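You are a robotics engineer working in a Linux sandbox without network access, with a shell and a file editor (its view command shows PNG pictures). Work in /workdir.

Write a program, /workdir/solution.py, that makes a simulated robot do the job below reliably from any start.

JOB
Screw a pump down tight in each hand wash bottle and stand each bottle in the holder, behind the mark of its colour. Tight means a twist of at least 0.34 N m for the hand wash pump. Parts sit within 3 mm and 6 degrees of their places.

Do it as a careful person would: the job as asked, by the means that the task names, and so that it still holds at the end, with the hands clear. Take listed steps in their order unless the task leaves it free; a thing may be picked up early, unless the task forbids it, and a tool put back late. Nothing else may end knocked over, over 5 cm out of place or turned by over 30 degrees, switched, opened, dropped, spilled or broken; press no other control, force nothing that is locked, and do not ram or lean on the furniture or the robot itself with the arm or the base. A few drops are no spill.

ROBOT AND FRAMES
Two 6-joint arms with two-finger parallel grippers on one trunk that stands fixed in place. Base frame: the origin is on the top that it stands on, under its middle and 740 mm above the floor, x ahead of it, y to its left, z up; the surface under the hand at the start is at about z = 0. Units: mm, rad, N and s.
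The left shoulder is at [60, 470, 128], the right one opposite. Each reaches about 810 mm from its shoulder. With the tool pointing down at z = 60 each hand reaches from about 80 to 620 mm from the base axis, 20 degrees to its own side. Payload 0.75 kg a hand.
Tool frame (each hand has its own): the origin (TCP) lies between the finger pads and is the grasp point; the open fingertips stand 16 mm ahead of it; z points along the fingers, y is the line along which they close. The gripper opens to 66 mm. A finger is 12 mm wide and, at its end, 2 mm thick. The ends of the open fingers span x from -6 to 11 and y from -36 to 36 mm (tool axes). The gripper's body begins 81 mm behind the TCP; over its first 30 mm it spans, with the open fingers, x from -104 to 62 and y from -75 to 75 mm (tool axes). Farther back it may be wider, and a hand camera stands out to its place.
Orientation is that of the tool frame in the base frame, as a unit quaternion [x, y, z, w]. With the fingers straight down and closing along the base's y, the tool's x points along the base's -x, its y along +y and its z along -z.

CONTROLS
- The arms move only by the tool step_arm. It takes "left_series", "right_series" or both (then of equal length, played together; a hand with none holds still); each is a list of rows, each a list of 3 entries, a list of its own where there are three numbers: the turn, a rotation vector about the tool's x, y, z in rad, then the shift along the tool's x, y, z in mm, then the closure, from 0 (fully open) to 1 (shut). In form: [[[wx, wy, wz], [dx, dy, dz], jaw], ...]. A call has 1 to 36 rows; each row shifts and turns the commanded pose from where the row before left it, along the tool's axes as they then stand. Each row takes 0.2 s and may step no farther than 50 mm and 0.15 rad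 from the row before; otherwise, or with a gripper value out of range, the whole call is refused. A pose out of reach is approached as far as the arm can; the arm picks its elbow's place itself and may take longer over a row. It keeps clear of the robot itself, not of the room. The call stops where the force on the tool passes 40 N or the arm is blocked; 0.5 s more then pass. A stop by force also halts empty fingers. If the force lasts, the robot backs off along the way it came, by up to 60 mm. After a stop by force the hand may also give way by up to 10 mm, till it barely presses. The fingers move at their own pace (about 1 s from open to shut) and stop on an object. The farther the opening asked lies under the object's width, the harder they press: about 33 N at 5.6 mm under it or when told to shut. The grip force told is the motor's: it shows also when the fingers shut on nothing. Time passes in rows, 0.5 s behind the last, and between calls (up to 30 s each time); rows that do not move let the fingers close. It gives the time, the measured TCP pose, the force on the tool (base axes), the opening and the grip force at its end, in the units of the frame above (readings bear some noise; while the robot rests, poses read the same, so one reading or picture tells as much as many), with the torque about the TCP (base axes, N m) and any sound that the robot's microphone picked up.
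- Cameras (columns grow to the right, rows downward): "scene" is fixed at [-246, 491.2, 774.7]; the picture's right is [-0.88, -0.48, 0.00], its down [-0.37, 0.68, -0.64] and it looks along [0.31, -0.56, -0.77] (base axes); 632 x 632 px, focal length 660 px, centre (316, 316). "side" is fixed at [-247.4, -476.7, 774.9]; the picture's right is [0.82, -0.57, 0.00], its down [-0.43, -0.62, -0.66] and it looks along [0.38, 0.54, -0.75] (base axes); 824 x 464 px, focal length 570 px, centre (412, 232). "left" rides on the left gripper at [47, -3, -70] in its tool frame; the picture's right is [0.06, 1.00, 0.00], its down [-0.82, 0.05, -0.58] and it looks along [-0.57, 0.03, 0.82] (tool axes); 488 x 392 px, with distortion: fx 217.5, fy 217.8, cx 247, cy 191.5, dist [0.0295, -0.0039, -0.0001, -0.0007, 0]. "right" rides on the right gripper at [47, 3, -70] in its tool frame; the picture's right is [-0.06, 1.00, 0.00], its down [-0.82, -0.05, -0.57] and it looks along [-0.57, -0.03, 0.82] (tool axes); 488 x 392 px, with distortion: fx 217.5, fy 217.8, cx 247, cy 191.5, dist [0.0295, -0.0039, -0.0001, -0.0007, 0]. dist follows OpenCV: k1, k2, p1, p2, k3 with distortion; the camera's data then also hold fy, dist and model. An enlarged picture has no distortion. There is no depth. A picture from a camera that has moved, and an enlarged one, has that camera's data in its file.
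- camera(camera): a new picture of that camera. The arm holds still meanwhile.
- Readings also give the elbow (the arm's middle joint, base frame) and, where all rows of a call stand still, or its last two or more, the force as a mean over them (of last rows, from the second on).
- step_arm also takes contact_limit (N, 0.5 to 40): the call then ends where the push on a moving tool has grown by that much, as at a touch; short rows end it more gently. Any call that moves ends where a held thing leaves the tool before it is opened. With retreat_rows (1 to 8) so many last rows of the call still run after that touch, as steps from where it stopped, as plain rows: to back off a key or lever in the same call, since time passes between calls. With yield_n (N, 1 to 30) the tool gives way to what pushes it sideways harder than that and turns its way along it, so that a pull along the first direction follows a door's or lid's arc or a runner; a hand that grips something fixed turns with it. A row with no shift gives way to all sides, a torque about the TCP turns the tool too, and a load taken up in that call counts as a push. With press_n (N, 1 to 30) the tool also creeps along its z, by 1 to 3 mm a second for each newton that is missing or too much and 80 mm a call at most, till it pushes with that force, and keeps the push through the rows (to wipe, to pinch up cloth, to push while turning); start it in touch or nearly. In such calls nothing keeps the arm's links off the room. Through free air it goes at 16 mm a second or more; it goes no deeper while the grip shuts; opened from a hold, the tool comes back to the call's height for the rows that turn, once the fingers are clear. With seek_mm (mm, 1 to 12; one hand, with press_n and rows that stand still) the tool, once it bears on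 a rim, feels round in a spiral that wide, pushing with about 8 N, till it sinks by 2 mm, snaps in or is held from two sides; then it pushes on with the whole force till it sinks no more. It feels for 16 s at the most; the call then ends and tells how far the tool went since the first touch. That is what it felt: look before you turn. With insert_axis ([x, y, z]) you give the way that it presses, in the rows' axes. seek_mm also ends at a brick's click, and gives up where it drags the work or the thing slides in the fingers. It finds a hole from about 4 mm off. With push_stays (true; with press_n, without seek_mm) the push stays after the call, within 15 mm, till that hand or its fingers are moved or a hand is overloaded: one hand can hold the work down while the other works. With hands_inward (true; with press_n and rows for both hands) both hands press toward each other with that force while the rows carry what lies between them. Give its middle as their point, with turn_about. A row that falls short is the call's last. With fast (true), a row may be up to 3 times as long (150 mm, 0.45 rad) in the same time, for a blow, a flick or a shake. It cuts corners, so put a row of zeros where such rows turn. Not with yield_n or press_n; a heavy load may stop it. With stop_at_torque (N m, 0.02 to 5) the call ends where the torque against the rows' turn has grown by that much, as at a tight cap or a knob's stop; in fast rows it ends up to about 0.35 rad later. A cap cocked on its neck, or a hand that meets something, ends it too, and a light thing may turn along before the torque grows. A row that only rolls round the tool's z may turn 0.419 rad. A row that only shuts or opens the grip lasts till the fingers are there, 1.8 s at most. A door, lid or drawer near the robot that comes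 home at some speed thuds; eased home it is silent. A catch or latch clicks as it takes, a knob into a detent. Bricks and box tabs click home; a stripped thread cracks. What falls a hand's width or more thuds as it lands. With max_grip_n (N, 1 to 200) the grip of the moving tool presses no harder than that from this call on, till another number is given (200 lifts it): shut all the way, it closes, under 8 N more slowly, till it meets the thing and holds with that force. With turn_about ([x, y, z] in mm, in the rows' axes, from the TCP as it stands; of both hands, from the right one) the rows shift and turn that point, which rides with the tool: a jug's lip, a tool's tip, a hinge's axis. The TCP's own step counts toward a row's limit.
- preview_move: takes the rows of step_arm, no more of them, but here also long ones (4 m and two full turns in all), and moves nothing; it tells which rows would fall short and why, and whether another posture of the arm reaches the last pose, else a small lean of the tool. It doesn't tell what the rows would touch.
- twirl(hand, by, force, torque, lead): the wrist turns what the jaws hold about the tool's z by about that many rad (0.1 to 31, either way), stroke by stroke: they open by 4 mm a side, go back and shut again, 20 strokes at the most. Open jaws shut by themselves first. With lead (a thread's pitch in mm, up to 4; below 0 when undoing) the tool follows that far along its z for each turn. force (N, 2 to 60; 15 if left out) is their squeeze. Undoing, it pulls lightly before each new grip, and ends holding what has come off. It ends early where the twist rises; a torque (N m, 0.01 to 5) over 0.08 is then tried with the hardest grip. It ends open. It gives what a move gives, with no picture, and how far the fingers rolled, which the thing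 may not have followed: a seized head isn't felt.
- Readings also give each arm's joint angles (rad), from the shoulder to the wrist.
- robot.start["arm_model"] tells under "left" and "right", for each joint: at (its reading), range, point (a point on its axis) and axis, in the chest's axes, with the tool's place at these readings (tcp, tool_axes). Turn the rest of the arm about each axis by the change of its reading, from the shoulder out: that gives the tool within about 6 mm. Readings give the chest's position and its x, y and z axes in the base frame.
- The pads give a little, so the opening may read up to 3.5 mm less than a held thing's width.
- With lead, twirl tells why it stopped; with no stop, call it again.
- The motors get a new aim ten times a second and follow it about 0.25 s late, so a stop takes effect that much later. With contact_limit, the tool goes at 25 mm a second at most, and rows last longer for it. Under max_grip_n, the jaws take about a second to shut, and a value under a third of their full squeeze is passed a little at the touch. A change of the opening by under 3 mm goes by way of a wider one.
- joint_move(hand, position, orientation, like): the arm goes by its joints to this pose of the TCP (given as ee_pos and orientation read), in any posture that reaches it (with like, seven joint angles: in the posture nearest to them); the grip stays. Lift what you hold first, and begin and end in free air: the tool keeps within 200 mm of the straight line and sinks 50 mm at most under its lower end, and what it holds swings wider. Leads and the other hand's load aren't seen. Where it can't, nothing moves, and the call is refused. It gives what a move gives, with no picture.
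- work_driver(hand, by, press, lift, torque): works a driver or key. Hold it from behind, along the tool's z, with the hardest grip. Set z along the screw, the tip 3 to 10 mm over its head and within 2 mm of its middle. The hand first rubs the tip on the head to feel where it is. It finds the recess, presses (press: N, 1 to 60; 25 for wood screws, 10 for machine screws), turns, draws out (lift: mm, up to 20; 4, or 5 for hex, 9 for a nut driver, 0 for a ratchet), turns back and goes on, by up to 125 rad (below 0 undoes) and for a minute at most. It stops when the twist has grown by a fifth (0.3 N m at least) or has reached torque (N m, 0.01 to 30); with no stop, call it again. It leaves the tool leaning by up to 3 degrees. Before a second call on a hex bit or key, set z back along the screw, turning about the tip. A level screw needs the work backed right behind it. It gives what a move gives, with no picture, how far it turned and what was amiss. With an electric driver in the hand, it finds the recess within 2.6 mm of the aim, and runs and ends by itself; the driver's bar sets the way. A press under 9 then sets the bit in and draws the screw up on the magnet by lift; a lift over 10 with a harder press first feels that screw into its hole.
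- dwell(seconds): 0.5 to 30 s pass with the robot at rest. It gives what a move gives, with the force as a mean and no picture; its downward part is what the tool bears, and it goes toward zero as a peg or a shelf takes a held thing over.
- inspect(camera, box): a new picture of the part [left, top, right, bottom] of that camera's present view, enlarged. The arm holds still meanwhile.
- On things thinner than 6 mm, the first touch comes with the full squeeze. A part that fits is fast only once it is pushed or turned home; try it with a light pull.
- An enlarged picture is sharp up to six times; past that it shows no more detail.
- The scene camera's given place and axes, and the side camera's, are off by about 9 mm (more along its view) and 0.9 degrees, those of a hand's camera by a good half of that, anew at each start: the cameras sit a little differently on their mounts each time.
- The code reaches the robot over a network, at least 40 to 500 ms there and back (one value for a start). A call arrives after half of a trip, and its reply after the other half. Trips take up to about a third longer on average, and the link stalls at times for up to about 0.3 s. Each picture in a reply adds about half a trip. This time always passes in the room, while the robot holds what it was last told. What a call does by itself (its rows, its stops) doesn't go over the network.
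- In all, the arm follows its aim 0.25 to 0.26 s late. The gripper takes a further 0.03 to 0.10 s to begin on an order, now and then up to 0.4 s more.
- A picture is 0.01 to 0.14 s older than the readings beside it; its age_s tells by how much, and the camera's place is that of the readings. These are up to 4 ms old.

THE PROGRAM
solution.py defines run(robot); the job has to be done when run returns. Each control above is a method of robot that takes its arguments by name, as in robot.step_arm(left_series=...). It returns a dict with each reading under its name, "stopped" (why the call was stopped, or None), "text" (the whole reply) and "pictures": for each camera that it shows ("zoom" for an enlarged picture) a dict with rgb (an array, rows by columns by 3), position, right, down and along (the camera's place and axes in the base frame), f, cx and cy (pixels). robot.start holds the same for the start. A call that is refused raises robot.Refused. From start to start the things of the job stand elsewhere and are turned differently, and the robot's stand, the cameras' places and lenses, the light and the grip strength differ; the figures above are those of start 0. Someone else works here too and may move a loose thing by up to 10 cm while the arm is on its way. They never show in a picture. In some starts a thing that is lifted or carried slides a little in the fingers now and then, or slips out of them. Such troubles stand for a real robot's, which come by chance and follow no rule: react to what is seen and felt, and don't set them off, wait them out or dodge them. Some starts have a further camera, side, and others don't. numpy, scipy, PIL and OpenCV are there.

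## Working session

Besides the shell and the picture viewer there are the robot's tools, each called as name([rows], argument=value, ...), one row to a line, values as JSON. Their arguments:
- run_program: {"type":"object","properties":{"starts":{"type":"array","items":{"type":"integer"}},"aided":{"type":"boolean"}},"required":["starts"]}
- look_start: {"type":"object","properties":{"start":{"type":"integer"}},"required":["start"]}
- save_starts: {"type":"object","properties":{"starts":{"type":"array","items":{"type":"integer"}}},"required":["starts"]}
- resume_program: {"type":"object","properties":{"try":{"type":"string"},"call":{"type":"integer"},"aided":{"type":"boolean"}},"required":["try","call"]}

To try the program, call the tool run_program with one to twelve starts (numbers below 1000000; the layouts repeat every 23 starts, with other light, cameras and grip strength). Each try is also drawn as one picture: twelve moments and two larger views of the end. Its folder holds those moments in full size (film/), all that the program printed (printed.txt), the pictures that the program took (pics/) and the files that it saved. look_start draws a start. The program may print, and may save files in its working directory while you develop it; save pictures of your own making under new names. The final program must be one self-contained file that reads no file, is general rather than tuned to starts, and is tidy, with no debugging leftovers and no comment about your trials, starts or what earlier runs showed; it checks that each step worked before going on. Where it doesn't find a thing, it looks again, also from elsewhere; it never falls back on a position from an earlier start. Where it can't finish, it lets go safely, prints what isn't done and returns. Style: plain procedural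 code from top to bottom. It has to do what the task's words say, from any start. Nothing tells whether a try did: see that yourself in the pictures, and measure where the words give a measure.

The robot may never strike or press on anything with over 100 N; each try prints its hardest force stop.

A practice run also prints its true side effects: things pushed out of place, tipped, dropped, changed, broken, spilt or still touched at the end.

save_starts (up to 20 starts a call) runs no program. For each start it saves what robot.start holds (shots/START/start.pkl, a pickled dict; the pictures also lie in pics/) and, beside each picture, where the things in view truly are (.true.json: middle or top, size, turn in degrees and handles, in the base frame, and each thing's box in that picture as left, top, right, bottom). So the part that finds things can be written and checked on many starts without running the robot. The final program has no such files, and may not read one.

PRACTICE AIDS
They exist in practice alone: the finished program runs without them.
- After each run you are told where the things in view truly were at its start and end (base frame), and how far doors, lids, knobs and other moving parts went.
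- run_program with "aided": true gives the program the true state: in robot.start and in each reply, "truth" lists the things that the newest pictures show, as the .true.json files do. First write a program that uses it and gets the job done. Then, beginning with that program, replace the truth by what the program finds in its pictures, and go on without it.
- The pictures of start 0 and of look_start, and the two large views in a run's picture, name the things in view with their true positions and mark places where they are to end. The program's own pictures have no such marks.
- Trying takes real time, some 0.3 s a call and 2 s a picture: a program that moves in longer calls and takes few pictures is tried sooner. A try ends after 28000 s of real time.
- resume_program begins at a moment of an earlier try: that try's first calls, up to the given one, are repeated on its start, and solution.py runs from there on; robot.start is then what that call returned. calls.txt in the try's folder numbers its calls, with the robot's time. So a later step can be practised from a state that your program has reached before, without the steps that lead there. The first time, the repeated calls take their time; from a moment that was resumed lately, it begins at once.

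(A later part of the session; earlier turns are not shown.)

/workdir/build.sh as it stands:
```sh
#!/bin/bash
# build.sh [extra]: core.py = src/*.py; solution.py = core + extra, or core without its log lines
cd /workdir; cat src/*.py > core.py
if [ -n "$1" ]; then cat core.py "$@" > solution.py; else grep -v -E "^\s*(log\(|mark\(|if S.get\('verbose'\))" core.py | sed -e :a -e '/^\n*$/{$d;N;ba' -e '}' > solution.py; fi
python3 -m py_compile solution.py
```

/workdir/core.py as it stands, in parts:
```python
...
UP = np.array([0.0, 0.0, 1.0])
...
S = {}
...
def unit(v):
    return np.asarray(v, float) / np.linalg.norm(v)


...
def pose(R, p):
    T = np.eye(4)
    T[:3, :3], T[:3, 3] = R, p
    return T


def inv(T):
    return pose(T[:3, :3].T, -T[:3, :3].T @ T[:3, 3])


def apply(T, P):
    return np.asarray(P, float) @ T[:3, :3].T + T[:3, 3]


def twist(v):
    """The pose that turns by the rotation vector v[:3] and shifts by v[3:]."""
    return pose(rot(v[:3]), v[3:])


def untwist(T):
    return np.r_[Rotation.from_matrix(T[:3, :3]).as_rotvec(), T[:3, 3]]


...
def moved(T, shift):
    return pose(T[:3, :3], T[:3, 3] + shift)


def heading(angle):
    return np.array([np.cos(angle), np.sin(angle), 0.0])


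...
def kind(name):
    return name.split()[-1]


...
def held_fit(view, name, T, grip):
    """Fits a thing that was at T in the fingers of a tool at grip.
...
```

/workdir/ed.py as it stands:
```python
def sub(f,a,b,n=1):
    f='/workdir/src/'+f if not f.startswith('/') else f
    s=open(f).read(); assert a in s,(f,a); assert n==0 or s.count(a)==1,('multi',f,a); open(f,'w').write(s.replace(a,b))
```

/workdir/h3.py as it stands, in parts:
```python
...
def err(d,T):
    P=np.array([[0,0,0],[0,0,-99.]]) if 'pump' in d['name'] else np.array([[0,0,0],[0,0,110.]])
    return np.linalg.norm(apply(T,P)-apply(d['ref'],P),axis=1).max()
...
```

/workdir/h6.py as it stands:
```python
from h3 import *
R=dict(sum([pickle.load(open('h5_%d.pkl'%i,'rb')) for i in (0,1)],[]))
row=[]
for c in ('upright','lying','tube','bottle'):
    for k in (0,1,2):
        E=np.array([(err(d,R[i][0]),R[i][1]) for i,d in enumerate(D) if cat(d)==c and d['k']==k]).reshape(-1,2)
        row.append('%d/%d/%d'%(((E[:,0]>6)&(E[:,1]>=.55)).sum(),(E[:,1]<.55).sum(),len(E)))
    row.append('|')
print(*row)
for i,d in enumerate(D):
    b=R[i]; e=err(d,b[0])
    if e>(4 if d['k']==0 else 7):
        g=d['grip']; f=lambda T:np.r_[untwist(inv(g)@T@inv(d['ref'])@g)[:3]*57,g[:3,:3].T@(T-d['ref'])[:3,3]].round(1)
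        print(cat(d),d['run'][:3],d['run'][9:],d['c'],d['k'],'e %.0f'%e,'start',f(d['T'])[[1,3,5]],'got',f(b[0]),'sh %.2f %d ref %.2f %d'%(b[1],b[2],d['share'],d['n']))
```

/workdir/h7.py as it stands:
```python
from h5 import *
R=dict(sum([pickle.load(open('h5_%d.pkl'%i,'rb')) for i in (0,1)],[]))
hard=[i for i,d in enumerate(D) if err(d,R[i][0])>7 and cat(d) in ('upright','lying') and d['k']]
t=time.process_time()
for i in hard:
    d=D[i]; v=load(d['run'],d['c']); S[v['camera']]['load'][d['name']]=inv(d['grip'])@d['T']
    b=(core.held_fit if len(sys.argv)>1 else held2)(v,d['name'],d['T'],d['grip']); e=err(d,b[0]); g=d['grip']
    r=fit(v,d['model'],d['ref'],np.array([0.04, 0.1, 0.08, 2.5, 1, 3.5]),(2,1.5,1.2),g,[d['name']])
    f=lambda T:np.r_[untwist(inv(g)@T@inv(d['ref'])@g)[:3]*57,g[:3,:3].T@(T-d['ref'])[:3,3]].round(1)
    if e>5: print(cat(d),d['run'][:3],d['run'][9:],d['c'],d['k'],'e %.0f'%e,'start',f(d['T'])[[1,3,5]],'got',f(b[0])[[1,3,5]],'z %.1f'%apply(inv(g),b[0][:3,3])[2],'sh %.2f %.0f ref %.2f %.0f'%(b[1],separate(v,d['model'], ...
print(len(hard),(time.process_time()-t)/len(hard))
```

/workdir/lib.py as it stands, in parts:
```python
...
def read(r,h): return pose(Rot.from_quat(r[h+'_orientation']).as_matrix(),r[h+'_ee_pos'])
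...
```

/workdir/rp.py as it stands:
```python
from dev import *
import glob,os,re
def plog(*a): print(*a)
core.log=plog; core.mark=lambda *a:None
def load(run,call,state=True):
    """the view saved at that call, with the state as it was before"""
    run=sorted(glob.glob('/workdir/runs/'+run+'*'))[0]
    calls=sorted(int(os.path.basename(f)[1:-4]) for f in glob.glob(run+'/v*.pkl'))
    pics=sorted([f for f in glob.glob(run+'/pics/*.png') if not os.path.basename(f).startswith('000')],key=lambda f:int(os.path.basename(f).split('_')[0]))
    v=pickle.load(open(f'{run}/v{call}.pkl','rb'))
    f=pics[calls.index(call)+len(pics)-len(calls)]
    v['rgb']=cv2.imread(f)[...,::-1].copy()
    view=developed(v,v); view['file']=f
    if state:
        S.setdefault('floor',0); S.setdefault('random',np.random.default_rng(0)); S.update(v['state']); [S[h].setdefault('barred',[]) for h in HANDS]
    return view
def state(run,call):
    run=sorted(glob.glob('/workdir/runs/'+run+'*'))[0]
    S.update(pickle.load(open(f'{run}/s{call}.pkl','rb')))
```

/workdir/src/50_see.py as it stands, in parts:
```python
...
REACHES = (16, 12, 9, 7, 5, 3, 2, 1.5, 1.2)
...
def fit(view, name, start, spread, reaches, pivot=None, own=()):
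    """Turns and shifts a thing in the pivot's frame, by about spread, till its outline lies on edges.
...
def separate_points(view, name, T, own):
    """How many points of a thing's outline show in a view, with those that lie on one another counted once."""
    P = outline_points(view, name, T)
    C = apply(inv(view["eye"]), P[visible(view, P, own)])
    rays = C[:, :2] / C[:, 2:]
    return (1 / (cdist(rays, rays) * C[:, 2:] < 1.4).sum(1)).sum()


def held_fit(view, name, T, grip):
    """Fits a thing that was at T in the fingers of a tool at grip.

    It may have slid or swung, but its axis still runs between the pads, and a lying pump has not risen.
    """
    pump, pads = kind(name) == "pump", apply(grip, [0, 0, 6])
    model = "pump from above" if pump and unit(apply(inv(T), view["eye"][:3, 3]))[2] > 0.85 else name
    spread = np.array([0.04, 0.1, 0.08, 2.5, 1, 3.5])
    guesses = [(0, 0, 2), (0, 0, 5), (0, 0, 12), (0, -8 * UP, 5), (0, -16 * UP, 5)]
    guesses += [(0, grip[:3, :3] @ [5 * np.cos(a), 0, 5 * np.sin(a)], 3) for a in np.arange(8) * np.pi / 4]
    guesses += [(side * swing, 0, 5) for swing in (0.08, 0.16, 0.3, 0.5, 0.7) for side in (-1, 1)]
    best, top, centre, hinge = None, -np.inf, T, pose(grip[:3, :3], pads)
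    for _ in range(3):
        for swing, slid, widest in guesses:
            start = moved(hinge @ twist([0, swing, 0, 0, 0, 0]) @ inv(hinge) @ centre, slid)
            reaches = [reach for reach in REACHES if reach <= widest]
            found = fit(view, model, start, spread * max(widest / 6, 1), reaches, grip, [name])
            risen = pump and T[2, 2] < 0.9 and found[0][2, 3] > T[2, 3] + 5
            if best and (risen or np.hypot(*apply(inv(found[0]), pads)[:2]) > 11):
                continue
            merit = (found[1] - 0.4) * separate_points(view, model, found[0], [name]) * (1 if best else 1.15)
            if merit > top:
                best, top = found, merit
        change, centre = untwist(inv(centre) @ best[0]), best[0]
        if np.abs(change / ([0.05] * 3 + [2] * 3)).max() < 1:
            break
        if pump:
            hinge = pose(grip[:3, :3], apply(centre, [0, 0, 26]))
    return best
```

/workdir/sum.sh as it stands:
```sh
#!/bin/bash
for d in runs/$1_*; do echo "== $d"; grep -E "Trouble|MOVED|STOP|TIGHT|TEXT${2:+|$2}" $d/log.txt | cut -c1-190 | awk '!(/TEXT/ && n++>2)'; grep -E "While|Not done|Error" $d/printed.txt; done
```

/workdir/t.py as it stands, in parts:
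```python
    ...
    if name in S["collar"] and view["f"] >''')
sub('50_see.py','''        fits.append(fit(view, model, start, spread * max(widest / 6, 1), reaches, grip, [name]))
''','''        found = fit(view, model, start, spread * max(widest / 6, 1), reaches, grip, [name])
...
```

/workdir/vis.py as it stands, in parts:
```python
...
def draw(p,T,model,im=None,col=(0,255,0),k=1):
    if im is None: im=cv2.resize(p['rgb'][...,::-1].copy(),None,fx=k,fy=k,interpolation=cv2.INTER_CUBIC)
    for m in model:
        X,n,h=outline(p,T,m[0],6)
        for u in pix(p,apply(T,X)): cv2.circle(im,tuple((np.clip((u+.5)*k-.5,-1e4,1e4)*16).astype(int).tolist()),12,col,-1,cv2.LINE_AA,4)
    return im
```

```bash
cd /workdir && export OPENBLAS_NUM_THREADS=1; pkill -f h5.py; python3 - <<'E'
from ed import sub
sub('50_see.py','found[0][2, 3] > T[2, 3] + 5','found[0][2, 3] > T[2, 3] + 10')
sub('50_see.py','and a lying pump has not risen.','and a lying pump has not swung up.')
E
./build.sh x_dev.py; timeout 500 python3 h7.py core;  (nohup python3 h5.py 0 core > h50.out 2>&1 &); (nohup python3 h5.py 1 core > h51.out 2>&1 &)
```

```text
lying 041 23004 325 2 e 15 start [-33.8  -8.3   3.1] got [6.5 0.6 4. ] z 12.0 sh 0.97 70 ref 0.86 74
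upright 041 23010 165 2 e 39 start [ 1.2 -7.9 -3.3] got [ -8.3 -30.6   9.4] z 15.0 sh 0.62 68 ref 0.92 89
20 1.1990261415
```

```bash
cd /workdir && export OPENBLAS_NUM_THREADS=1; python3 - <<'E'
from h3 import *
for d in D:
    if d['run']=='041_start23010' and d['c']==165 and d['k']==2:
        v=load(d['run'],d['c']); g=d['grip']; S[v['camera']]['load'][d['name']]=inv(g)@d['T']
        print('ref in tool',untwist(inv(g)@d['ref']),'start',untwist(inv(g)@d['T']), unit(apply(inv(d['T']), v["eye"][:3, 3])))
        b=core.held_fit(v,d['name'],d['T'],g); print(untwist(inv(g)@b[0]),b[1:3],apply(inv(b[0])@g,[0,0,6]))
        im=draw(v,'pump from above',b[0],own=[d['name']]); im2=draw(v,'pump from above',d['ref'],own=[d['name']]); im3=draw(v,'pump from above',d['T'],own=[d['name']])
        cv2.imwrite('v/p.png',np.hstack([im,im2,im3]))
E
```

```text
ref in tool [-1.9   1.49 -0.95 -4.32 -0.19  5.59] start [ -1.92   1.5   -0.94 -12.21  -0.19   2.32] [-0.13  0.19  0.97]
[ -1.77   1.43  -1.06 -34.92   2.08  15.04] (np.float64(0.6230313848215571), 83) [ 3.39 -8.44 34.97]
```

View /workdir/v/p.png

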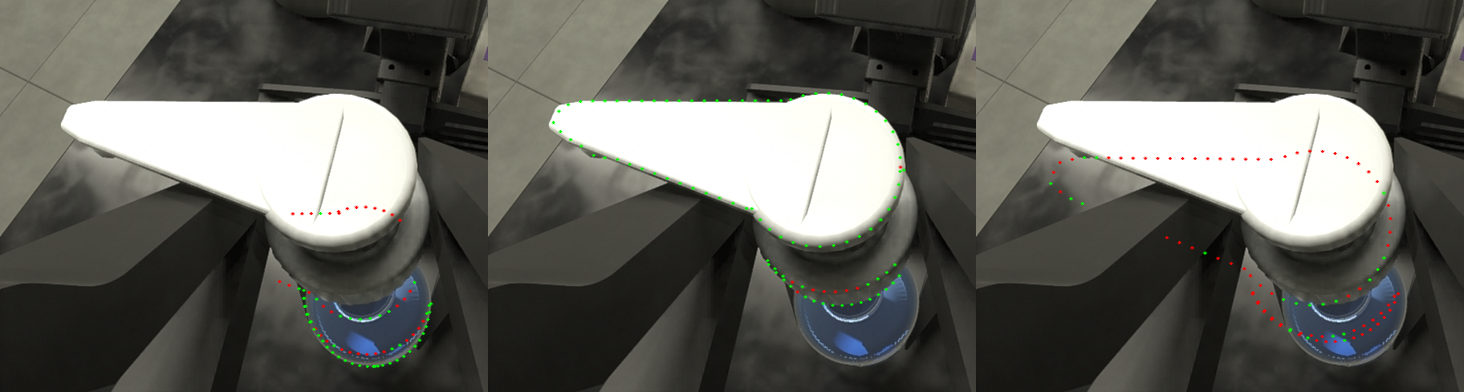

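```bash
cd /workdir && export OPENBLAS_NUM_THREADS=1; pkill -f h5.py; python3 - <<'E'
from ed import sub
s=open('/workdir/src/50_see.py').read()
old=s[s.index('def held_fit'):]
new='''def held_fit(view, name, T, grip):
    """Fits a thing that was at T in the fingers of a tool at grip. It may have slid or swung between them."""
    pump, pads = kind(name) == "pump", apply(grip, [0, 0, 6])
    model = "pump from above" if pump and unit(apply(inv(T), view["eye"][:3, 3]))[2] > 0.85 else name

    def possible(now):
        """Its axis still runs between the pads, it has not slid far, and a lying pump has not swung up."""
        x, y, z = apply(inv(now), pads)
        risen = pump and T[2, 2] < 0.9 and now[2, 3] > T[2, 3] + 10
        return np.hypot(x, y) < 11 and abs(z - apply(inv(T), pads)[2]) < 18 and not risen

    spread = np.array([0.04, 0.1, 0.08, 2.5, 1, 3.5])
    guesses = [(0, 0, 2), (0, 0, 5), (0, 0, 12), (0, -16 * UP, 5)]
    guesses += [(0, far * grip[:3, [0, 2]] @ heading(a)[:2], 3) for far in (5, 10) for a in np.arange(8) * np.pi / 4]
    guesses += [(side * swing, 0, 5) for swing in (0.08, 0.16, 0.3, 0.5, 0.7) for side in (-1, 1)]
    best, top, centre, hinge = None, -np.inf, T, pose(grip[:3, :3], pads)
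    for _ in range(3):
        for swing, slid, widest in guesses:
            start = moved(hinge @ twist([0, swing, 0, 0, 0, 0]) @ inv(hinge) @ centre, slid)
            reaches = [reach for reach in REACHES if reach <= widest]
            found = fit(view, model, start, spread * max(widest / 6, 1), reaches, grip, [name])
            merit = (found[1] - 0.4) * separate_points(view, model, found[0], [name]) * (1 if best else 1.15)
            if not best or merit > top and possible(found[0]):
                best, top = found, merit
        change, centre = untwist(inv(centre) @ best[0]), best[0]
        if np.abs(change / ([0.05] * 3 + [2] * 3)).max() < 1:
            break
        if pump:
            hinge = pose(grip[:3, :3], apply(centre, [0, 0, 26]))
    return best


'''
sub('50_see.py',old,new)
E
./build.sh x_dev.py; cp h5a_0.pkl h5_0.pkl; cp h5a_1.pkl h5_1.pkl; timeout 200 python3 h7.py core; (python3 h5.py 0 core > h50.out 2>&1 & python3 h5.py 1 core > h51.out 2>&1; wait; cat h50.out h51.out; python3 h6.py)
```

```text
lying 041 23004 325 2 e 15 start [-33.8  -8.3   3.1] got [6.5 0.6 4. ] z 12.0 sh 0.97 70 ref 0.86 74
lying 040 23002 135 2 e 13 start [-4.3  4.9  4.7] got [-4.9 -0.3 -3.4] z 1.8 sh 0.87 77 ref 0.97 73
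20 1.8599644040500003
Still running in the background as job /tmp/bash_jobs.1000/6423ff6819ac (pid 5148).
```

```bash
cat /tmp/bash_jobs.1000/6423ff6819ac/stdout | tail -n +4 | cut -c1-150
```

```text
1.3176608911219048
1.296392850534351
0/0/190 0/0/190 5/0/177 | 1/0/42 0/0/42 2/0/47 | 4/0/12 4/0/12 0/0/1 | 1/0/114 3/0/114 1/0/108 |
tube 040 23004 243 0 e 29 start [23.5 -2.2 29.8] got [-1.4 22.5 -4.8  0.2  6.5 28.6] sh 0.79 43 ref 0.78 45
tube 040 23004 243 1 e 12 start [-2.  -2.4 -5.1] got [-1.   3.7  0.7  6.7 -1.5 -2.6] sh 0.85 51 ref 0.78 45
tube 040 23018 244 0 e 8 start [-6.2 -1.5 -7.8] got [-0.3 -2.1  0.5 -4.6 -0.2  4.9] sh 0.91 27 ref 0.84 28
tube 040 23018 244 1 e 7 start [ -2.3  -0.1 -10.1] got [-0.1 -1.9  0.4 -4.1 -0.3  4.3] sh 0.95 27 ref 0.84 28
tube 041 23004 236 0 e 5 start [ 0.6 -2.5  1.6] got [-0.3 -2.2  0.  -0.5 -0.   1.1] sh 0.97 44 ref 0.95 42
lying 041 23004 325 2 e 15 start [-33.8  -8.3   3.1] got [ 1.   6.5 -0.   0.6  0.3  4. ] sh 0.97 74 ref 0.90 113
upright 041 23011 173 2 e 19 start [-3.9  5.8 -0.6] got [ 3.3  7.6  0.8  0.5 -0.7  5.7] sh 1.00 69 ref 0.99 107
upright 041 23013 127 0 e 5 start [ 2.9  0.3 -0.4] got [-0.   2.7  0.3  0.2  0.2 -0. ] sh 0.87 124 ref 0.90 138
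bottle 042 46001 241 1 e 10 start [-1.   2.6 -2.2] got [-0.1 -7.7 -0.4 -9.9  0.2 -2.4] sh 0.94 88 ref 0.88 81
lying 040 23002 135 2 e 13 start [-4.3  4.9  4.7] got [-2.7 -4.9 -0.7 -0.3  1.  -3.4] sh 0.87 120 ref 0.96 79
lying 040 23004 246 0 e 8 start [  5.8 -12.5   9.9] got [-0.2  5.6 -0.  -3.8 -0.   6.9] sh 0.85 61 ref 0.85 60
upright 040 23004 318 2 e 11 start [-7.8 -0.5  5.1] got [ 1.1  4.3 -0.3  0.3  0.2  3.6] sh 0.97 72 ref 0.90 115
tube 040 23006 84 0 e 7 start [-3.3  0.3 -3.8] got [-0.3 -0.9 -2.4  0.4  4.3 -5.3] sh 0.79 42 ref 0.84 34
tube 040 23018 241 0 e 16 start [-16.6 -11.  -19.7] got [ -0.2 -14.2   0.7 -11.2  -0.7 -10.7] sh 0.84 30 ref 0.69 46
upright 040 23018 319 0 e 5 start [3.7 0.1 0.3] got [ 0.2  2.6  0.4 -0.1  0.1  0.8] sh 0.87 86 ref 0.92 127
upright 041 23004 320 2 e 15 start [-15.7  -3.3  -5.6] got [ 0.4  6.4 -0.2  0.6  0.3  4.2] sh 0.97 76 ref 0.88 114
tube 041 23011 94 0 e 4 start [ 0.5 -1.2  0.7] got [ 0.4 -1.7 -0.1 -1.4 -0.3  1.6] sh 0.80 48 ref 0.77 47
tube 041 23011 94 1 e 18 start [ 6.   1.9 14.8] got [-1.1  8.  -4.3  0.5  6.8 16.8] sh 0.77 35 ref 0.77 47
bottle 041 23013 250 0 e 10 start [7.  7.7 3.6] got [ 0.3  7.5  0.9  8.4 -0.8  4.9] sh 0.88 80 ref 0.95 99
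upright 041 23015 309 2 e 17 start [-20.6  -8.5  -7.6] got [-0.4  7.7 -0.1  0.7  0.5  4.4] sh 0.91 69 ref 0.91 114
bottle 042 46007 113 1 e 8 start [ -4.5 -16.7   3.4] got [-0.1  4.1  0.3  2.7 -0.1  3.8] sh 0.86 96 ref 0.84 95
bottle 042 46008 109 0 e 6 start [3.4 3.6 2.9] got [-0.5  3.5  0.7  4.8  0.6  3. ] sh 0.86 79 ref 0.95 85
upright 042 46008 164 2 e 16 start [-13.5  -2.9   4.9] got [ 2.4  6.7  1.1  0.3 -0.5  4.5] sh 1.00 66 ref 0.98 103
```

```bash
cd /workdir && export OPENBLAS_NUM_THREADS=1; python3 - <<'E'
from ed import sub
sub('50_see.py','''    pump, pads = kind(name) == "pump", apply(grip, [0, 0, 6])
    model = "pump from above" if pump and unit(apply(inv(T), view["eye"][:3, 3]))[2] > 0.85 else name
''','''    pump, pads, upright = kind(name) == "pump", apply(grip, [0, 0, 6]), T[2, 2] > 0.9
    head_on = upright or unit(apply(inv(T), view["eye"][:3, 3]))[2] > 0.85
    model = "pump from above" if pump and head_on else name
''')
sub('50_see.py','risen = pump and T[2, 2] < 0.9 and now','risen = not upright and now')
E
./build.sh x_dev.py; rm -rf runs/038_*/pics runs/039_*/pics; python3 - <<'E'
from h3 import *
for d in D:
    if (d['run'][4:],d['c'],d['k']) in [('start23011',173,2),('start23004',318,2),('start23004',320,2),('start23015',309,2),('start46008',164,2),('start46003',169,0)]:
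        v=load(d['run'],d['c']); g=d['grip']; S[v['camera']]['load'][d['name']]=inv(g)@d['T']
        b=core.held_fit(v,d['name'],d['T'],g); print(d['run'],d['c'],'%.1f'%err(d,b[0]),b[1:3])
E
```

```text
041_start23011 173 0.7 (np.float64(0.9850575155139764), 105)
042_start46003 169 0.3 (np.float64(0.9574359227040649), 98)
040_start23004 318 1.8 (np.float64(0.8680428961451407), 116)
041_start23004 320 0.2 (np.float64(0.8840336784657429), 111)
041_start23015 309 0.7 (np.float64(0.9334870818963809), 114)
042_start46008 164 1.7 (np.float64(0.9744465730161648), 102)
```

run_program(starts=[46003,46000,46009,46010,46011,46013,46014,46015,46016,46017,46018,46019])

```text
start 46003: the program ran to its end; ended at 979 s after 514 calls; force stops 0; side effects: none; picture: runs/043_start46003/film.png
truly, at the start (base frame, mm): bottle holder middle [206.0, 40.0, 14.0], turned -84.0 degrees; hand wash bottle middle [193.0, -127.0, 56.0], turned -25.0 degrees; hand wash bottle middle [-3.0, 130.0, 56.0], turned -90.0 degrees; hand wash pump middle [204.0, 215.0, 11.0], turned -80.0 degrees; hand wash pump middle [175.0, -272.0, 11.0], turned -62.0 degrees; hand wash leaflet middle [421.0, -9.0, 133.0], turned -88.0 degrees
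truly, at the end (base frame, mm): bottle holder middle [206.0, 40.0, 14.0], turned -84.0 degrees; hand wash bottle middle [206.0, 86.0, 64.0], turned -121.0 degrees; hand wash bottle middle [216.0, -7.0, 64.0], turned -46.0 degrees; hand wash pump middle [218.0, -21.0, 80.0], turned -84.0 degrees; hand wash pump middle [207.0, 73.0, 80.0], turned -84.0 degrees
Both pumps are tight and both bottles stand in the holder.

start 46000: the program ran to its end; ended at 818 s after 496 calls; force stops 0; side effects: none; picture: runs/043_start46000/film.png
truly, at the start (base frame, mm): bottle holder middle [193.0, -36.0, 14.0], turned -76.0 degrees; hand wash bottle middle [36.0, -140.0, 56.0], turned -24.0 degrees; hand wash bottle middle [130.0, 126.0, 56.0], turned -89.0 degrees; hand wash pump middle [80.0, 261.0, 11.0], turned -131.0 degrees; hand wash pump middle [124.0, -269.0, 11.0], turned -79.0 degrees; hand wash leaflet middle [433.0, -50.0, 133.0], turned -79.0 degrees
truly, at the end (base frame, mm): bottle holder middle [193.0, -36.0, 14.0], turned -76.0 degrees; hand wash bottle middle [186.0, 9.0, 64.0], turned -109.0 degrees; hand wash bottle middle [209.0, -83.0, 64.0], turned -48.0 degrees; hand wash pump middle [213.0, -96.0, 80.0], turned -76.0 degrees; hand wash pump middle [189.0, -4.0, 80.0], turned -76.0 degrees
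Both pumps are tight and both bottles stand in the holder.

start 46009: the program ran to its end; ended at 1041 s after 647 calls; force stops 0; side effects: none; picture: runs/043_start46009/film.png
truly, at the start (base frame, mm): bottle holder middle [148.0, -38.0, 14.0], turned -65.0 degrees; hand wash bottle middle [-4.0, -211.0, 56.0], turned -95.0 degrees; hand wash bottle middle [67.0, 181.0, 56.0], turned 9.0 degrees; hand wash pump middle [196.0, 269.0, 11.0], turned -132.0 degrees; hand wash pump middle [240.0, -240.0, 11.0], turned -93.0 degrees; hand wash leaflet middle [399.0, 64.0, 133.0], turned -95.0 degrees
truly, at the end (base frame, mm): bottle holder middle [148.0, -38.0, 14.0], turned -65.0 degrees; hand wash bottle middle [133.0, 6.0, 64.0], turned -99.0 degrees; hand wash bottle middle [173.0, -77.0, 64.0], turned 74.0 degrees; hand wash pump middle [178.0, -89.0, 80.0], turned -66.0 degrees; hand wash pump middle [139.0, -7.0, 80.0], turned -66.0 degrees; hand wash leaflet middle [399.0, 64.0, 133.0], turned -95.0 degrees
Trouble: not found: leaflet
Trouble: not found: leaflet
Both pumps are tight and both bottles stand in the holder.

start 46010: the program ran to its end; ended at 981 s after 481 calls; force stops 0; side effects: none; picture: runs/043_start46010/film.png
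truly, at the start (base frame, mm): bottle holder middle [185.0, 23.0, 14.0], turned -82.0 degrees; hand wash bottle middle [170.0, -152.0, 56.0], turned 174.0 degrees; hand wash bottle middle [15.0, 145.0, 56.0], turned -94.0 degrees; hand wash pump middle [130.0, 207.0, 11.0], turned -89.0 degrees; hand wash pump middle [144.0, -302.0, 11.0], turned -48.0 degrees; hand wash leaflet middle [381.0, 108.0, 133.0], turned -87.0 degrees
truly, at the end (base frame, mm): bottle holder middle [185.0, 23.0, 14.0], turned -82.0 degrees; hand wash bottle middle [184.0, 73.0, 64.0], turned 63.0 degrees; hand wash bottle middle [196.0, -21.0, 64.0], turned -47.0 degrees; hand wash pump middle [198.0, -34.0, 80.0], turned -82.0 degrees; hand wash pump middle [186.0, 60.0, 80.0], turned -82.0 degrees; hand wash leaflet middle [381.0, 107.0, 133.0], turned -86.0 degrees
Both pumps are tight and both bottles stand in the holder.

start 46011: the program ran to its end; ended at 883 s after 508 calls; force stops 1, the hardest at 50 N; side effects: none; picture: runs/043_start46011/film.png
truly, at the start (base frame, mm): bottle holder middle [205.0, -86.0, 14.0], turned 105.0 degrees; hand wash bottle middle [51.0, -137.0, 56.0], turned -60.0 degrees; hand wash bottle middle [150.0, 107.0, 56.0], turned -88.0 degrees; hand wash pump middle [206.0, 265.0, 11.0], turned -107.0 degrees; hand wash pump middle [123.0, -323.0, 11.0], turned -79.0 degrees; hand wash leaflet middle [439.0, -17.0, 133.0], turned -93.0 degrees
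truly, at the end (base frame, mm): bottle holder middle [205.0, -86.0, 14.0], turned 105.0 degrees; hand wash bottle middle [209.0, -133.0, 64.0], turned 109.0 degrees; hand wash bottle middle [188.0, -41.0, 64.0], turned 142.0 degrees; hand wash pump middle [184.0, -28.0, 80.0], turned 104.0 degrees; hand wash pump middle [206.0, -120.0, 80.0], turned 105.0 degrees
Both pumps are tight and both bottles stand in the holder.

start 46013: the program ran to its end; ended at 891 s after 501 calls; force stops 0; side effects: none; picture: runs/043_start46013/film.png
truly, at the start (base frame, mm): bottle holder middle [201.0, 65.0, 14.0], turned -79.0 degrees; hand wash bottle middle [68.0, -103.0, 56.0], turned -157.0 degrees; hand wash bottle middle [155.0, 265.0, 56.0], turned -109.0 degrees; hand wash pump middle [277.0, 407.0, 11.0], turned -95.0 degrees; hand wash pump middle [131.0, -209.0, 11.0], turned -104.0 degrees; hand wash leaflet middle [464.0, 132.0, 133.0], turned -91.0 degrees
truly, at the end (base frame, mm): bottle holder middle [201.0, 65.0, 14.0], turned -79.0 degrees; hand wash bottle middle [199.0, 112.0, 64.0], turned -178.0 degrees; hand wash bottle middle [216.0, 21.0, 64.0], turned -81.0 degrees; hand wash pump middle [219.0, 7.0, 80.0], turned -79.0 degrees; hand wash pump middle [202.0, 99.0, 80.0], turned -79.0 degrees; hand wash leaflet middle [464.0, 132.0, 133.0], turned -91.0 degrees
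Trouble: the right arm was stopped on its way: stopped in row 15 (right hand): the held thing left the tool; the commanded pose is now the measured one
Both pumps are tight and both bottles stand in the holder.

start 46014: the program ran to its end; ended at 999 s after 513 calls; force stops 0; side effects: none; picture: runs/043_start46014/film.png
truly, at the start (base frame, mm): bottle holder middle [227.0, 40.0, 14.0], turned -92.0 degrees; hand wash bottle middle [112.0, -96.0, 56.0], turned 3.0 degrees; hand wash bottle middle [58.0, 102.0, 56.0], turned 126.0 degrees; hand wash pump middle [213.0, 306.0, 11.0], turned -130.0 degrees; hand wash pump middle [100.0, -186.0, 11.0], turned -90.0 degrees; hand wash leaflet middle [420.0, -36.0, 133.0], turned -93.0 degrees
truly, at the end (base frame, mm): bottle holder middle [227.0, 40.0, 14.0], turned -92.0 degrees; hand wash bottle middle [234.0, 89.0, 64.0], turned -115.0 degrees; hand wash bottle middle [231.0, -6.0, 64.0], turned 164.0 degrees; hand wash pump middle [230.0, -19.0, 80.0], turned -92.0 degrees; hand wash pump middle [233.0, 75.0, 80.0], turned -92.0 degrees
Both pumps are tight and both bottles stand in the holder.

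start 46015: the program ran to its end; ended at 809 s after 438 calls; force stops 0; side effects: none; picture: runs/043_start46015/film.png
truly, at the start (base frame, mm): bottle holder middle [193.0, 66.0, 14.0], turned -97.0 degrees; hand wash bottle middle [3.0, -124.0, 56.0], turned 160.0 degrees; hand wash bottle middle [20.0, 197.0, 56.0], turned 89.0 degrees; hand wash pump middle [84.0, 313.0, 11.0], turned -68.0 degrees; hand wash pump middle [164.0, -140.0, 11.0], turned -43.0 degrees
truly, at the end (base frame, mm): bottle holder middle [193.0, 66.0, 14.0], turned -97.0 degrees; hand wash bottle middle [203.0, 112.0, 64.0], turned 48.0 degrees; hand wash bottle middle [193.0, 18.0, 64.0], turned -151.0 degrees; hand wash pump middle [191.0, 4.0, 80.0], turned -98.0 degrees; hand wash pump middle [201.0, 99.0, 80.0], turned -98.0 degrees
Both pumps are tight and both bottles stand in the holder.

start 46016: the program ran to its end; ended at 818 s after 508 calls; force stops 0; side effects: none; picture: runs/043_start46016/film.png
truly, at the start (base frame, mm): bottle holder middle [238.0, 42.0, 14.0], turned -96.0 degrees; hand wash bottle middle [135.0, -112.0, 56.0], turned -87.0 degrees; hand wash bottle middle [68.0, 179.0, 56.0], turned 95.0 degrees; hand wash pump middle [162.0, 285.0, 11.0], turned -71.0 degrees; hand wash pump middle [284.0, -237.0, 11.0], turned -68.0 degrees; hand wash leaflet middle [435.0, 90.0, 133.0], turned -96.0 degrees
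truly, at the end (base frame, mm): bottle holder middle [238.0, 42.0, 14.0], turned -96.0 degrees; hand wash bottle middle [249.0, 89.0, 64.0], turned 158.0 degrees; hand wash bottle middle [241.0, -5.0, 64.0], turned 147.0 degrees; hand wash pump middle [239.0, -19.0, 80.0], turned -97.0 degrees; hand wash pump middle [247.0, 75.0, 80.0], turned -96.0 degrees; hand wash leaflet middle [435.0, 90.0, 133.0], turned -96.0 degrees
Both pumps are tight and both bottles stand in the holder.

start 46017: the program ran to its end; ended at 824 s after 427 calls; force stops 0; side effects: none; picture: runs/043_start46017/film.png
truly, at the start (base frame, mm): bottle holder middle [213.0, 28.0, 14.0], turned -81.0 degrees; hand wash bottle middle [34.0, -206.0, 56.0], turned 93.0 degrees; hand wash bottle middle [92.0, 151.0, 56.0], turned -130.0 degrees; hand wash pump middle [227.0, 336.0, 11.0], turned -100.0 degrees; hand wash pump middle [306.0, -244.0, 11.0], turned -87.0 degrees; hand wash leaflet middle [473.0, 41.0, 133.0], turned -94.0 degrees
truly, at the end (base frame, mm): bottle holder middle [213.0, 28.0, 14.0], turned -81.0 degrees; hand wash bottle middle [211.0, 74.0, 64.0], turned 76.0 degrees; hand wash bottle middle [226.0, -20.0, 64.0], turned -78.0 degrees; hand wash pump middle [229.0, -33.0, 80.0], turned -77.0 degrees; hand wash pump middle [213.0, 61.0, 80.0], turned -82.0 degrees
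Both pumps are tight and both bottles stand in the holder.

start 46018: the program ran to its end; ended at 867 s after 499 calls; force stops 0; side effects: none; picture: runs/043_start46018/film.png
truly, at the start (base frame, mm): bottle holder middle [157.0, 11.0, 14.0], turned -89.0 degrees; hand wash bottle middle [100.0, -147.0, 56.0], turned -121.0 degrees; hand wash bottle middle [189.0, 186.0, 56.0], turned -78.0 degrees; hand wash pump middle [135.0, 322.0, 11.0], turned -137.0 degrees; hand wash pump middle [229.0, -203.0, 11.0], turned -67.0 degrees; hand wash leaflet middle [467.0, -28.0, 133.0], turned -90.0 degrees
truly, at the end (base frame, mm): bottle holder middle [157.0, 11.0, 14.0], turned -89.0 degrees; hand wash bottle middle [161.0, 60.0, 64.0], turned 145.0 degrees; hand wash bottle middle [163.0, -38.0, 64.0], turned 39.0 degrees; hand wash pump middle [164.0, -51.0, 80.0], turned -89.0 degrees; hand wash pump middle [162.0, 47.0, 80.0], turned -90.0 degrees
Trouble: the right arm was stopped near where it is sent: stopped in row 2 (right hand): the arm was blocked; the commanded pose is now the measured one
Both pumps are tight and both bottles stand in the holder.

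start 46019: the program ran to its end; ended at 1000 s after 520 calls; force stops 0; side effects: none; picture: runs/043_start46019/film.png
truly, at the start (base frame, mm): bottle holder middle [194.0, 17.0, 14.0], turned -97.0 degrees; hand wash bottle middle [145.0, -133.0, 56.0], turned -102.0 degrees; hand wash bottle middle [227.0, 174.0, 56.0], turned 27.0 degrees; hand wash pump middle [66.0, 302.0, 11.0], turned -88.0 degrees; hand wash pump middle [99.0, -295.0, 11.0], turned -59.0 degrees; hand wash leaflet middle [412.0, 41.0, 133.0], turned -92.0 degrees
truly, at the end (base frame, mm): bottle holder middle [194.0, 16.0, 14.0], turned -96.0 degrees; hand wash bottle middle [205.0, 65.0, 64.0], turned 167.0 degrees; hand wash bottle middle [195.0, -30.0, 64.0], turned 157.0 degrees; hand wash pump middle [195.0, -43.0, 80.0], turned -91.0 degrees; hand wash pump middle [203.0, 51.0, 80.0], turned -97.0 degrees
Both pumps are tight and both bottles stand in the holder.
```

```bash
cd /workdir; ./sum.sh 043 | grep -v -E "TIGHT" | cut -c1-200; ./sum.sh 043 | grep TIGHT | awk '{print $6}' | sort | tr '\n' ' '; echo; grep -B12 -A6 -E "STOP" runs/043_start46011/log.txt | grep -v refind | cut -c1-190; echo; grep -B8 -A3 -E "STOP" runs/043_start46018/log.txt | grep -v refind | cut -c1-190
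```

```text
== runs/043_start46000
== runs/043_start46003
== runs/043_start46009
  87.3 #49 Trouble: not found: leaflet @ work>sweep
 169.2 #102 Trouble: not found: leaflet @ work>sweep
== runs/043_start46010
== runs/043_start46011
 221.7 #97    STOP stopped in row 1 (right hand): the force on the tool passed its limit at 50 N (the readings are from after the stop); the commanded pose is now the measured one
 221.7 #97    TEXT ['stopped in row 1 (right hand): the force on the tool passed its limit at 50 N (the readings are from after the stop); the commanded pose is now the measured one']
== runs/043_start46013
 221.1 #93    STOP stopped in row 15 (right hand): the held thing left the tool; the commanded pose is now the measured one
 221.1 #93    TEXT ['stopped in row 15 (right hand): the held thing left the tool; the commanded pose is now the measured one']
 225.8 #93 Trouble: the right arm was stopped on its way: stopped in row 15 (right hand): the held thing left the tool; the commanded pose is now the measured one @ work>fit_pump>shift>carry
== runs/043_start46014
== runs/043_start46015
== runs/043_start46016
== runs/043_start46017
== runs/043_start46018
 531.5 #291    STOP stopped in row 2 (right hand): the arm was blocked; the commanded pose is now the measured one
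 531.5 #291    TEXT ['stopped in row 2 (right hand): the arm was blocked; the commanded pose is now the measured one']
 533.0 #291 Trouble: the right arm was stopped near where it is sent: stopped in row 2 (right hand): the arm was blocked; the commanded pose is now the measured one @ work>fit_pump>steady>ta
== runs/043_start46019
0.51 0.52 0.52 0.52 0.53 0.53 0.54 0.54 0.54 0.54 0.54 0.54 0.55 0.55 0.56 0.56 0.57 0.57 0.58 0.58 0.59 0.59 0.61 0.63 
 193.6 #79 sight right first pump ([  90.1  -315.3    15.86] [ 0.27 -0.57  0.09] 0.97 116)
 196.0 #81 sight right first pump ([  89.99 -315.86   15.67] [-0.11 -0.56 -0.19] 0.94 118)
 203.0 #86 at grip [-0.   -0.01 -0.   -1.41 -0.08 -0.12]
 205.1 #88 gripped [-0.   -0.   -0.   -0.91 -0.17 -0.45] F [ 1.27  2.06 -0.07] M [-0.01  0.04  0.03] w 3.20 33.10
 207.3 #90 in hand first pump [ 1.38  3.83 -3.46  2.51 -1.29 -9.73] [  96.07 -316.07   39.71] 0.82 48 F [-0.1  0.9 -2.1] M [ 0.08 -0.03  0.03] w 3.20 33.10
 216.9 #94 in hand first pump [-0.11 -0.94 -0.1  -0.55 -0.33  2.66] [ 232.83 -299.63   31.33] 0.82 45 F [-0.5  0.5  0.6] M [ 0.01 -0.06 -0.03] w 3.20 33.10
 221.7 #96 down [-0.42 -1.29  3.21] F [-2.2 -2.7 19.7] M [-0.05  0.   -0.08] w 3.20 32.80
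 221.7 #97    STOP stopped in row 1 (right hand): the force on the tool passed its limit at 50 N (the readings are from after the stop); the commanded pose is now the measured one
 221.7 #97    TEXT ['stopped in row 1 (right hand): the force on the tool passed its limit at 50 N (the readings are from after the stop); the commanded pose is now the measured one']
 227.5 #101 sight right first pump ([ 231.28 -300.8    16.27] [-3.3   0.49  0.47] 0.48 158)
 227.5 #102 STATION blue bottle first pump right [  40. -210.    0.] -2.08
 233.4 #104 SHIFT blue bottle right [  40. -210.    0.] 18.00 True [  0.    -3.14  -0.     0.     0.   114.99]

 505.5 #274 sight left purple bottle ([189.21 240.4    0.13] [0.13 0.2  0.13] 0.96 114)
 523.7 #285 sight right purple bottle ([189.49 240.58   1.68] [0.28 0.19 1.55] 0.90 126)
 526.3 #287 sight right purple bottle ([189.07 240.34   0.73] [-0.42 -0.24 -0.95] 0.93 131)
 531.5 #291    STOP stopped in row 2 (right hand): the arm was blocked; the commanded pose is now the measured one
 531.5 #291    TEXT ['stopped in row 2 (right hand): the arm was blocked; the commanded pose is now the measured one']
 533.0 #291 Trouble: the right arm was stopped near where it is sent: stopped in row 2 (right hand): the arm was blocked; the commanded pose is now the measured one @ work>fit_pump>steady>ta
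 533.0 #291 MARK trouble cpu 39 {'leaflet': [466.9, -29.2, 0.5], 'holder': [158.8, 8.6, 0.1], 'blue bottle': [281.6, -120.1, 0.0], 'purple bottle': [189.1, 240.3, 0.7], 'second pump': [327.1
```

```bash
cd /workdir && grep -E "leaflet \(|leaflet None|Trouble" runs/043_start46009/log.txt | cut -c1-150 | head -30; for s in 46017 46019; do echo == $s; grep -v refind runs/043_start$s/log.txt | tail -32 | grep -E "SHIFT|in hand|over|into|down|sight" | cut -c1-175; done
```

```text
  87.3 #49 Trouble: not found: leaflet @ work>sweep
 169.2 #102 Trouble: not found: leaflet @ work>sweep
 372.7 #197    refind left leaflet ([-35.56 -68.37   0.64] 0.87 103)
 419.9 #230    refind left leaflet ([-1.82  0.31  0.28] 0.86 102)
 459.7 #257    refind left leaflet ([-0.29  0.41  0.35] 0.87 102)
 493.0 #282    refind side leaflet ([-13.72  10.03  -0.7 ] 0.81 86)
 511.0 #295    refind scene leaflet None
 511.0 #296    refind side leaflet ([-13.61  10.1   -0.7 ] 0.77 104)
 690.3 #406    refind scene leaflet None
 690.3 #407    refind side leaflet None
 731.6 #433    refind left leaflet ([-0.86  0.59  0.95] 0.93 90)
 750.1 #450    refind scene leaflet ([-9.94  1.29 -0.29] 0.88 91)
 926.1 #560    refind left leaflet ([-0.55  0.53  1.01] 0.94 97)
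 945.4 #574    refind left leaflet ([-0.74  0.2   1.03] 0.93 97)
 959.6 #587    refind left leaflet ([-0.6  0.7  1. ] 0.93 97)
 987.3 #609    refind scene leaflet None
1016.2 #628    refind scene leaflet ([-9.69  1.7  -0.59] 0.77 100)
1039.8 #644    refind left leaflet ([-0.93  0.7   1.18] 0.92 97)
== 46017
 702.3 #353 SHIFT blue bottle right [211.95  75.93   7.  ] 41.00 True [ -3.13  -0.     0.24   1.05   0.   114.84]
 709.2 #359 sight right blue bottle ([  35.15 -204.85    0.17] [-0.14  0.57  0.17] 0.90 172)
 713.3 #361 sight right blue bottle ([  35.2  -205.37   -0.01] [ 0.05 -0.52 -0.18] 0.90 165)
 724.3 #368 in hand blue bottle [ 0.33 -0.05  0.24 -0.05  0.72  0.24] [  33.01 -206.2    41.17] 0.90 134 F [-0.3 -1.3 -4.4] M [0.05 0.   0.02] w 29.90 33.20
 732.3 #370 in hand blue bottle [-0.06  0.02 -0.22  0.16  0.13 -0.15] [212.27  74.84  40.9 ] 0.91 134 F [-2.7 -9.  -4.2] M [ 0.1  -0.03  0.02] w 29.90 32.50
 732.3 #374 in hand blue bottle [ 0.01 -0.04 -0.01  0.02  0.03 -0.05] [212.25  74.89  40.95] 0.94 134 F [-2.7 -9.  -4.2] M [ 0.1  -0.03  0.02] w 29.90 32.50
 743.6 #379 over [-0.33  1.01 24.76] F [ 2.   6.2 -2. ] M [-0.05  0.    0.01] w 29.90 32.70
 746.4 #380 into [-0.09  1.25 13.64] F [ 3.   8.5 -0.5] M [-0.03  0.03 -0.04] w 29.90 32.90
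 746.4 #381 in hand blue bottle [-0.   -0.03  0.03  0.04 -0.03 -0.05] [211.87  77.19  20.68] 0.91 134 F [ 3.   8.5 -0.5] M [-0.03  0.03 -0.04] w 29.90 32.90
 751.5 #383 down [-1.19 -1.5   0.77] F [-0.9 -5.5 -0.5] M [-0.14 -0.17  0.04] w 29.90 32.80
 757.1 #387 sight right blue bottle ([210.43  75.87   7.5 ] [-0.24  0.18  0.5 ] 0.85 173)
 757.1 #387 SHIFT purple bottle left [226.63 -17.93   7.  ] 41.00 True [  0.     3.14   0.     0.     0.   114.17]
 767.3 #394 sight left purple bottle ([ 55.38 195.87   0.24] [ 0.04 -0.18  0.24] 0.94 182)
 772.0 #396 sight left purple bottle ([ 55.2  196.17   0.15] [-0.18  0.29 -0.1 ] 0.92 175)
 780.6 #401 in hand purple bottle [-0.28  0.22 -0.3   0.11 -0.61  0.48] [ 56.76 197.42  39.93] 0.89 139 F [ 0.6 -0.3 -3.8] M [-0.02  0.    0.02] w 30.00 33.70
 789.5 #404 in hand purple bottle [-0.03  0.05  0.13  0.1   0.06 -0.18] [227.31 -18.85  41.04] 0.90 139 F [ 0.2 -2.2 -0.3] M [ 0.06 -0.04 -0.01] w 29.90 33.50
 789.5 #407 in hand purple bottle [ 0.02 -0.    0.03 -0.01  0.    0.01] [227.26 -18.87  41.03] 0.89 139 F [ 0.2 -2.2 -0.3] M [ 0.06 -0.04 -0.01] w 29.90 33.50
 800.3 #412 over [ 0.24 -1.87 26.13] F [ 1.4 -2.7 -1.9] M [-0.03  0.   -0.01] w 29.90 33.20
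 803.1 #413 into [ 0.92 -1.37 17.45] F [ 1.1 -5.2 -1.1] M [ 0.   -0.01 -0.02] w 29.90 33.20
 803.1 #414 in hand purple bottle [-0.02  0.    0.07 -0.03  0.03  0.02] [227.62 -19.31  24.43] 0.87 140 F [ 1.1 -5.2 -1.1] M [ 0.   -0.01 -0.02] w 29.90 33.20
 809.5 #416 down [ 0.3  -2.48 16.89] F [-2.2  3.2 13.8] M [ 0.14 -0.04 -0.01] w 29.90 32.60
 814.6 #420 sight left purple bottle ([225.85 -18.31   7.58] [-2.06  3.47  0.58] 0.90 183)
== 46019
 875.4 #442 into [-0.67  1.24 16.66] F [ 0.9  2.2 -1.9] M [-0.01  0.03  0.  ] w 29.80 33.20
 875.4 #443 in hand blue bottle [ 0.05 -0.11 -0.03  0.1  -0.03 -0.16] [203.52  66.78  23.81] 0.88 133 F [ 0.9  2.2 -1.9] M [-0.01  0.03  0.  ] w 29.80 33.20
 882.0 #445 down [ 0.62  5.56 17.33] F [-1.6 -4.5 13.1] M [-0.15 -0.02  0.01] w 29.80 33.00
 887.2 #449 sight right blue bottle ([203.16  65.26   7.52] [-0.98 -7.08  0.52] 0.90 172)
 887.2 #449 SHIFT purple bottle left [193.21 -28.91   7.  ] 41.00 True [ -3.13   0.    -0.24  -1.05   0.   113.46]
 896.5 #456 sight left purple bottle ([114.71 239.58   0.49] [-0.9  -1.09  0.49] 0.95 208)
 901.4 #458 sight left purple bottle ([114.44 239.63   0.24] [-0.27  0.04 -0.26] 0.96 166)
 910.3 #463 in hand purple bottle [-0.25 -1.33  0.15  0.32  0.25 -0.19] [116.65 237.67  42.19] 0.95 121 F [ 0.6  0.  -4.1] M [-0.07 -0.05 -0.05] w 30.10 32.50
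 926.5 #468 in hand purple bottle [-0.02 -2.08  0.17 -0.66 -0.03 -0.15] [192.   -22.65  38.44] 0.86 120 F [ 1.  -1.5 -0.4] M [0.07 0.   0.04] w 30.10 32.70
 926.5 #472 in hand purple bottle [ 0.09 -0.02 -0.12  0.16  0.03 -0.14] [192.08 -22.76  38.61] 0.86 121 F [ 1.  -1.5 -0.4] M [0.07 0.   0.04] w 30.10 32.70
 935.2 #474 over [ 0.41  0.36 24.7 ] F [ 1.4 -5.6 -0.7] M [0.02 0.02 0.02] w 30.10 33.00
 937.8 #475 into [ 2.99 -0.65 18.48] F [0.  0.5 2.8] M [ 0.02  0.01 -0.05] w 30.10 32.90
 937.8 #476 in hand purple bottle [ 0.1   0.13 -0.06  0.1  -0.03 -0.09] [196.36 -29.92  25.59] 0.89 121 F [0.  0.5 2.8] M [ 0.02  0.01 -0.05] w 30.10 32.90
 941.2 #481 in hand purple bottle [-0.17 -0.21  0.14 -0.09 -0.05  0.06] [194.56 -28.67  37.22] 0.88 122 F [-1.1  3.5 -3.2] M [ 0.   -0.02 -0.01] w 30.10 32.80
 945.5 #482 over [-0.4  -0.25 25.  ] F [ 1.4 -2.7 -0.7] M [ 0.09 -0.02  0.05] w 30.10 32.90
 948.1 #483 into [ 0.32 -0.87 18.  ] F [ 0.6 -1.   4.2] M [0.21 0.15 0.03] w 30.10 32.60
 948.1 #484 in hand purple bottle [ 0.12 -0.01 -0.13  0.    0.04  0.02] [193.68 -29.78  24.98] 0.86 121 F [ 0.6 -1.   4.2] M [0.21 0.15 0.03] w 30.10 32.60
 951.1 #490 in hand purple bottle [-0.11  0.05  0.09  0.03 -0.03 -0.03] [192.97 -27.15  30.95] 0.87 122 F [-0.8  1.6 -3.7] M [-0.02 -0.07 -0.03] w 30.10 32.80
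 960.9 #495 over [-0.86 -2.76 25.14] F [-0.4  3.7 -2.9] M [ 0.02 -0.03 -0.03] w 30.10 33.30
 963.5 #496 into [ 1.33 -3.82 20.36] F [-0.3  1.   9.2] M [ 0.33  0.17 -0.02] w 30.10 33.00
 963.5 #497 in hand purple bottle [-0.   -0.19 -0.03  0.    0.01 -0.07] [194.55 -32.35  27.43] 0.87 122 F [-0.3  1.   9.2] M [ 0.33  0.17 -0.02] w 30.10 33.00
 966.9 #502 in hand purple bottle [-0.03  0.05  0.06 -0.01 -0.04  0.08] [193.33 -28.87  33.75] 0.88 122 F [ 0.4 -0.4 -3.9] M [-0.03 -0.05  0.04] w 30.10 32.30
 976.0 #507 over [ 1.98  3.45 23.53] F [ 0.1 -1.3 -3.4] M [ 0.02  0.01 -0.08] w 30.10 32.60
 978.5 #508 into [ 1.48  0.32 16.9 ] F [0.6 0.5 8. ] M [0.33 0.01 0.01] w 30.10 33.00
 978.5 #509 in hand purple bottle [ 0.05 -0.15 -0.11  0.02  0.04 -0.04] [194.72 -28.33  23.93] 0.87 122 F [0.6 0.5 8. ] M [0.33 0.01 0.01] w 30.10 33.00
 985.2 #511 down [ 0.52 -6.27 17.28] F [-2.6  8.7 15.9] M [ 0.    0.2  -0.07] w 30.10 32.70
 990.4 #515 sight left purple bottle ([193.26 -29.27   7.91] [-1.98  5.32  0.91] 0.82 240)
```

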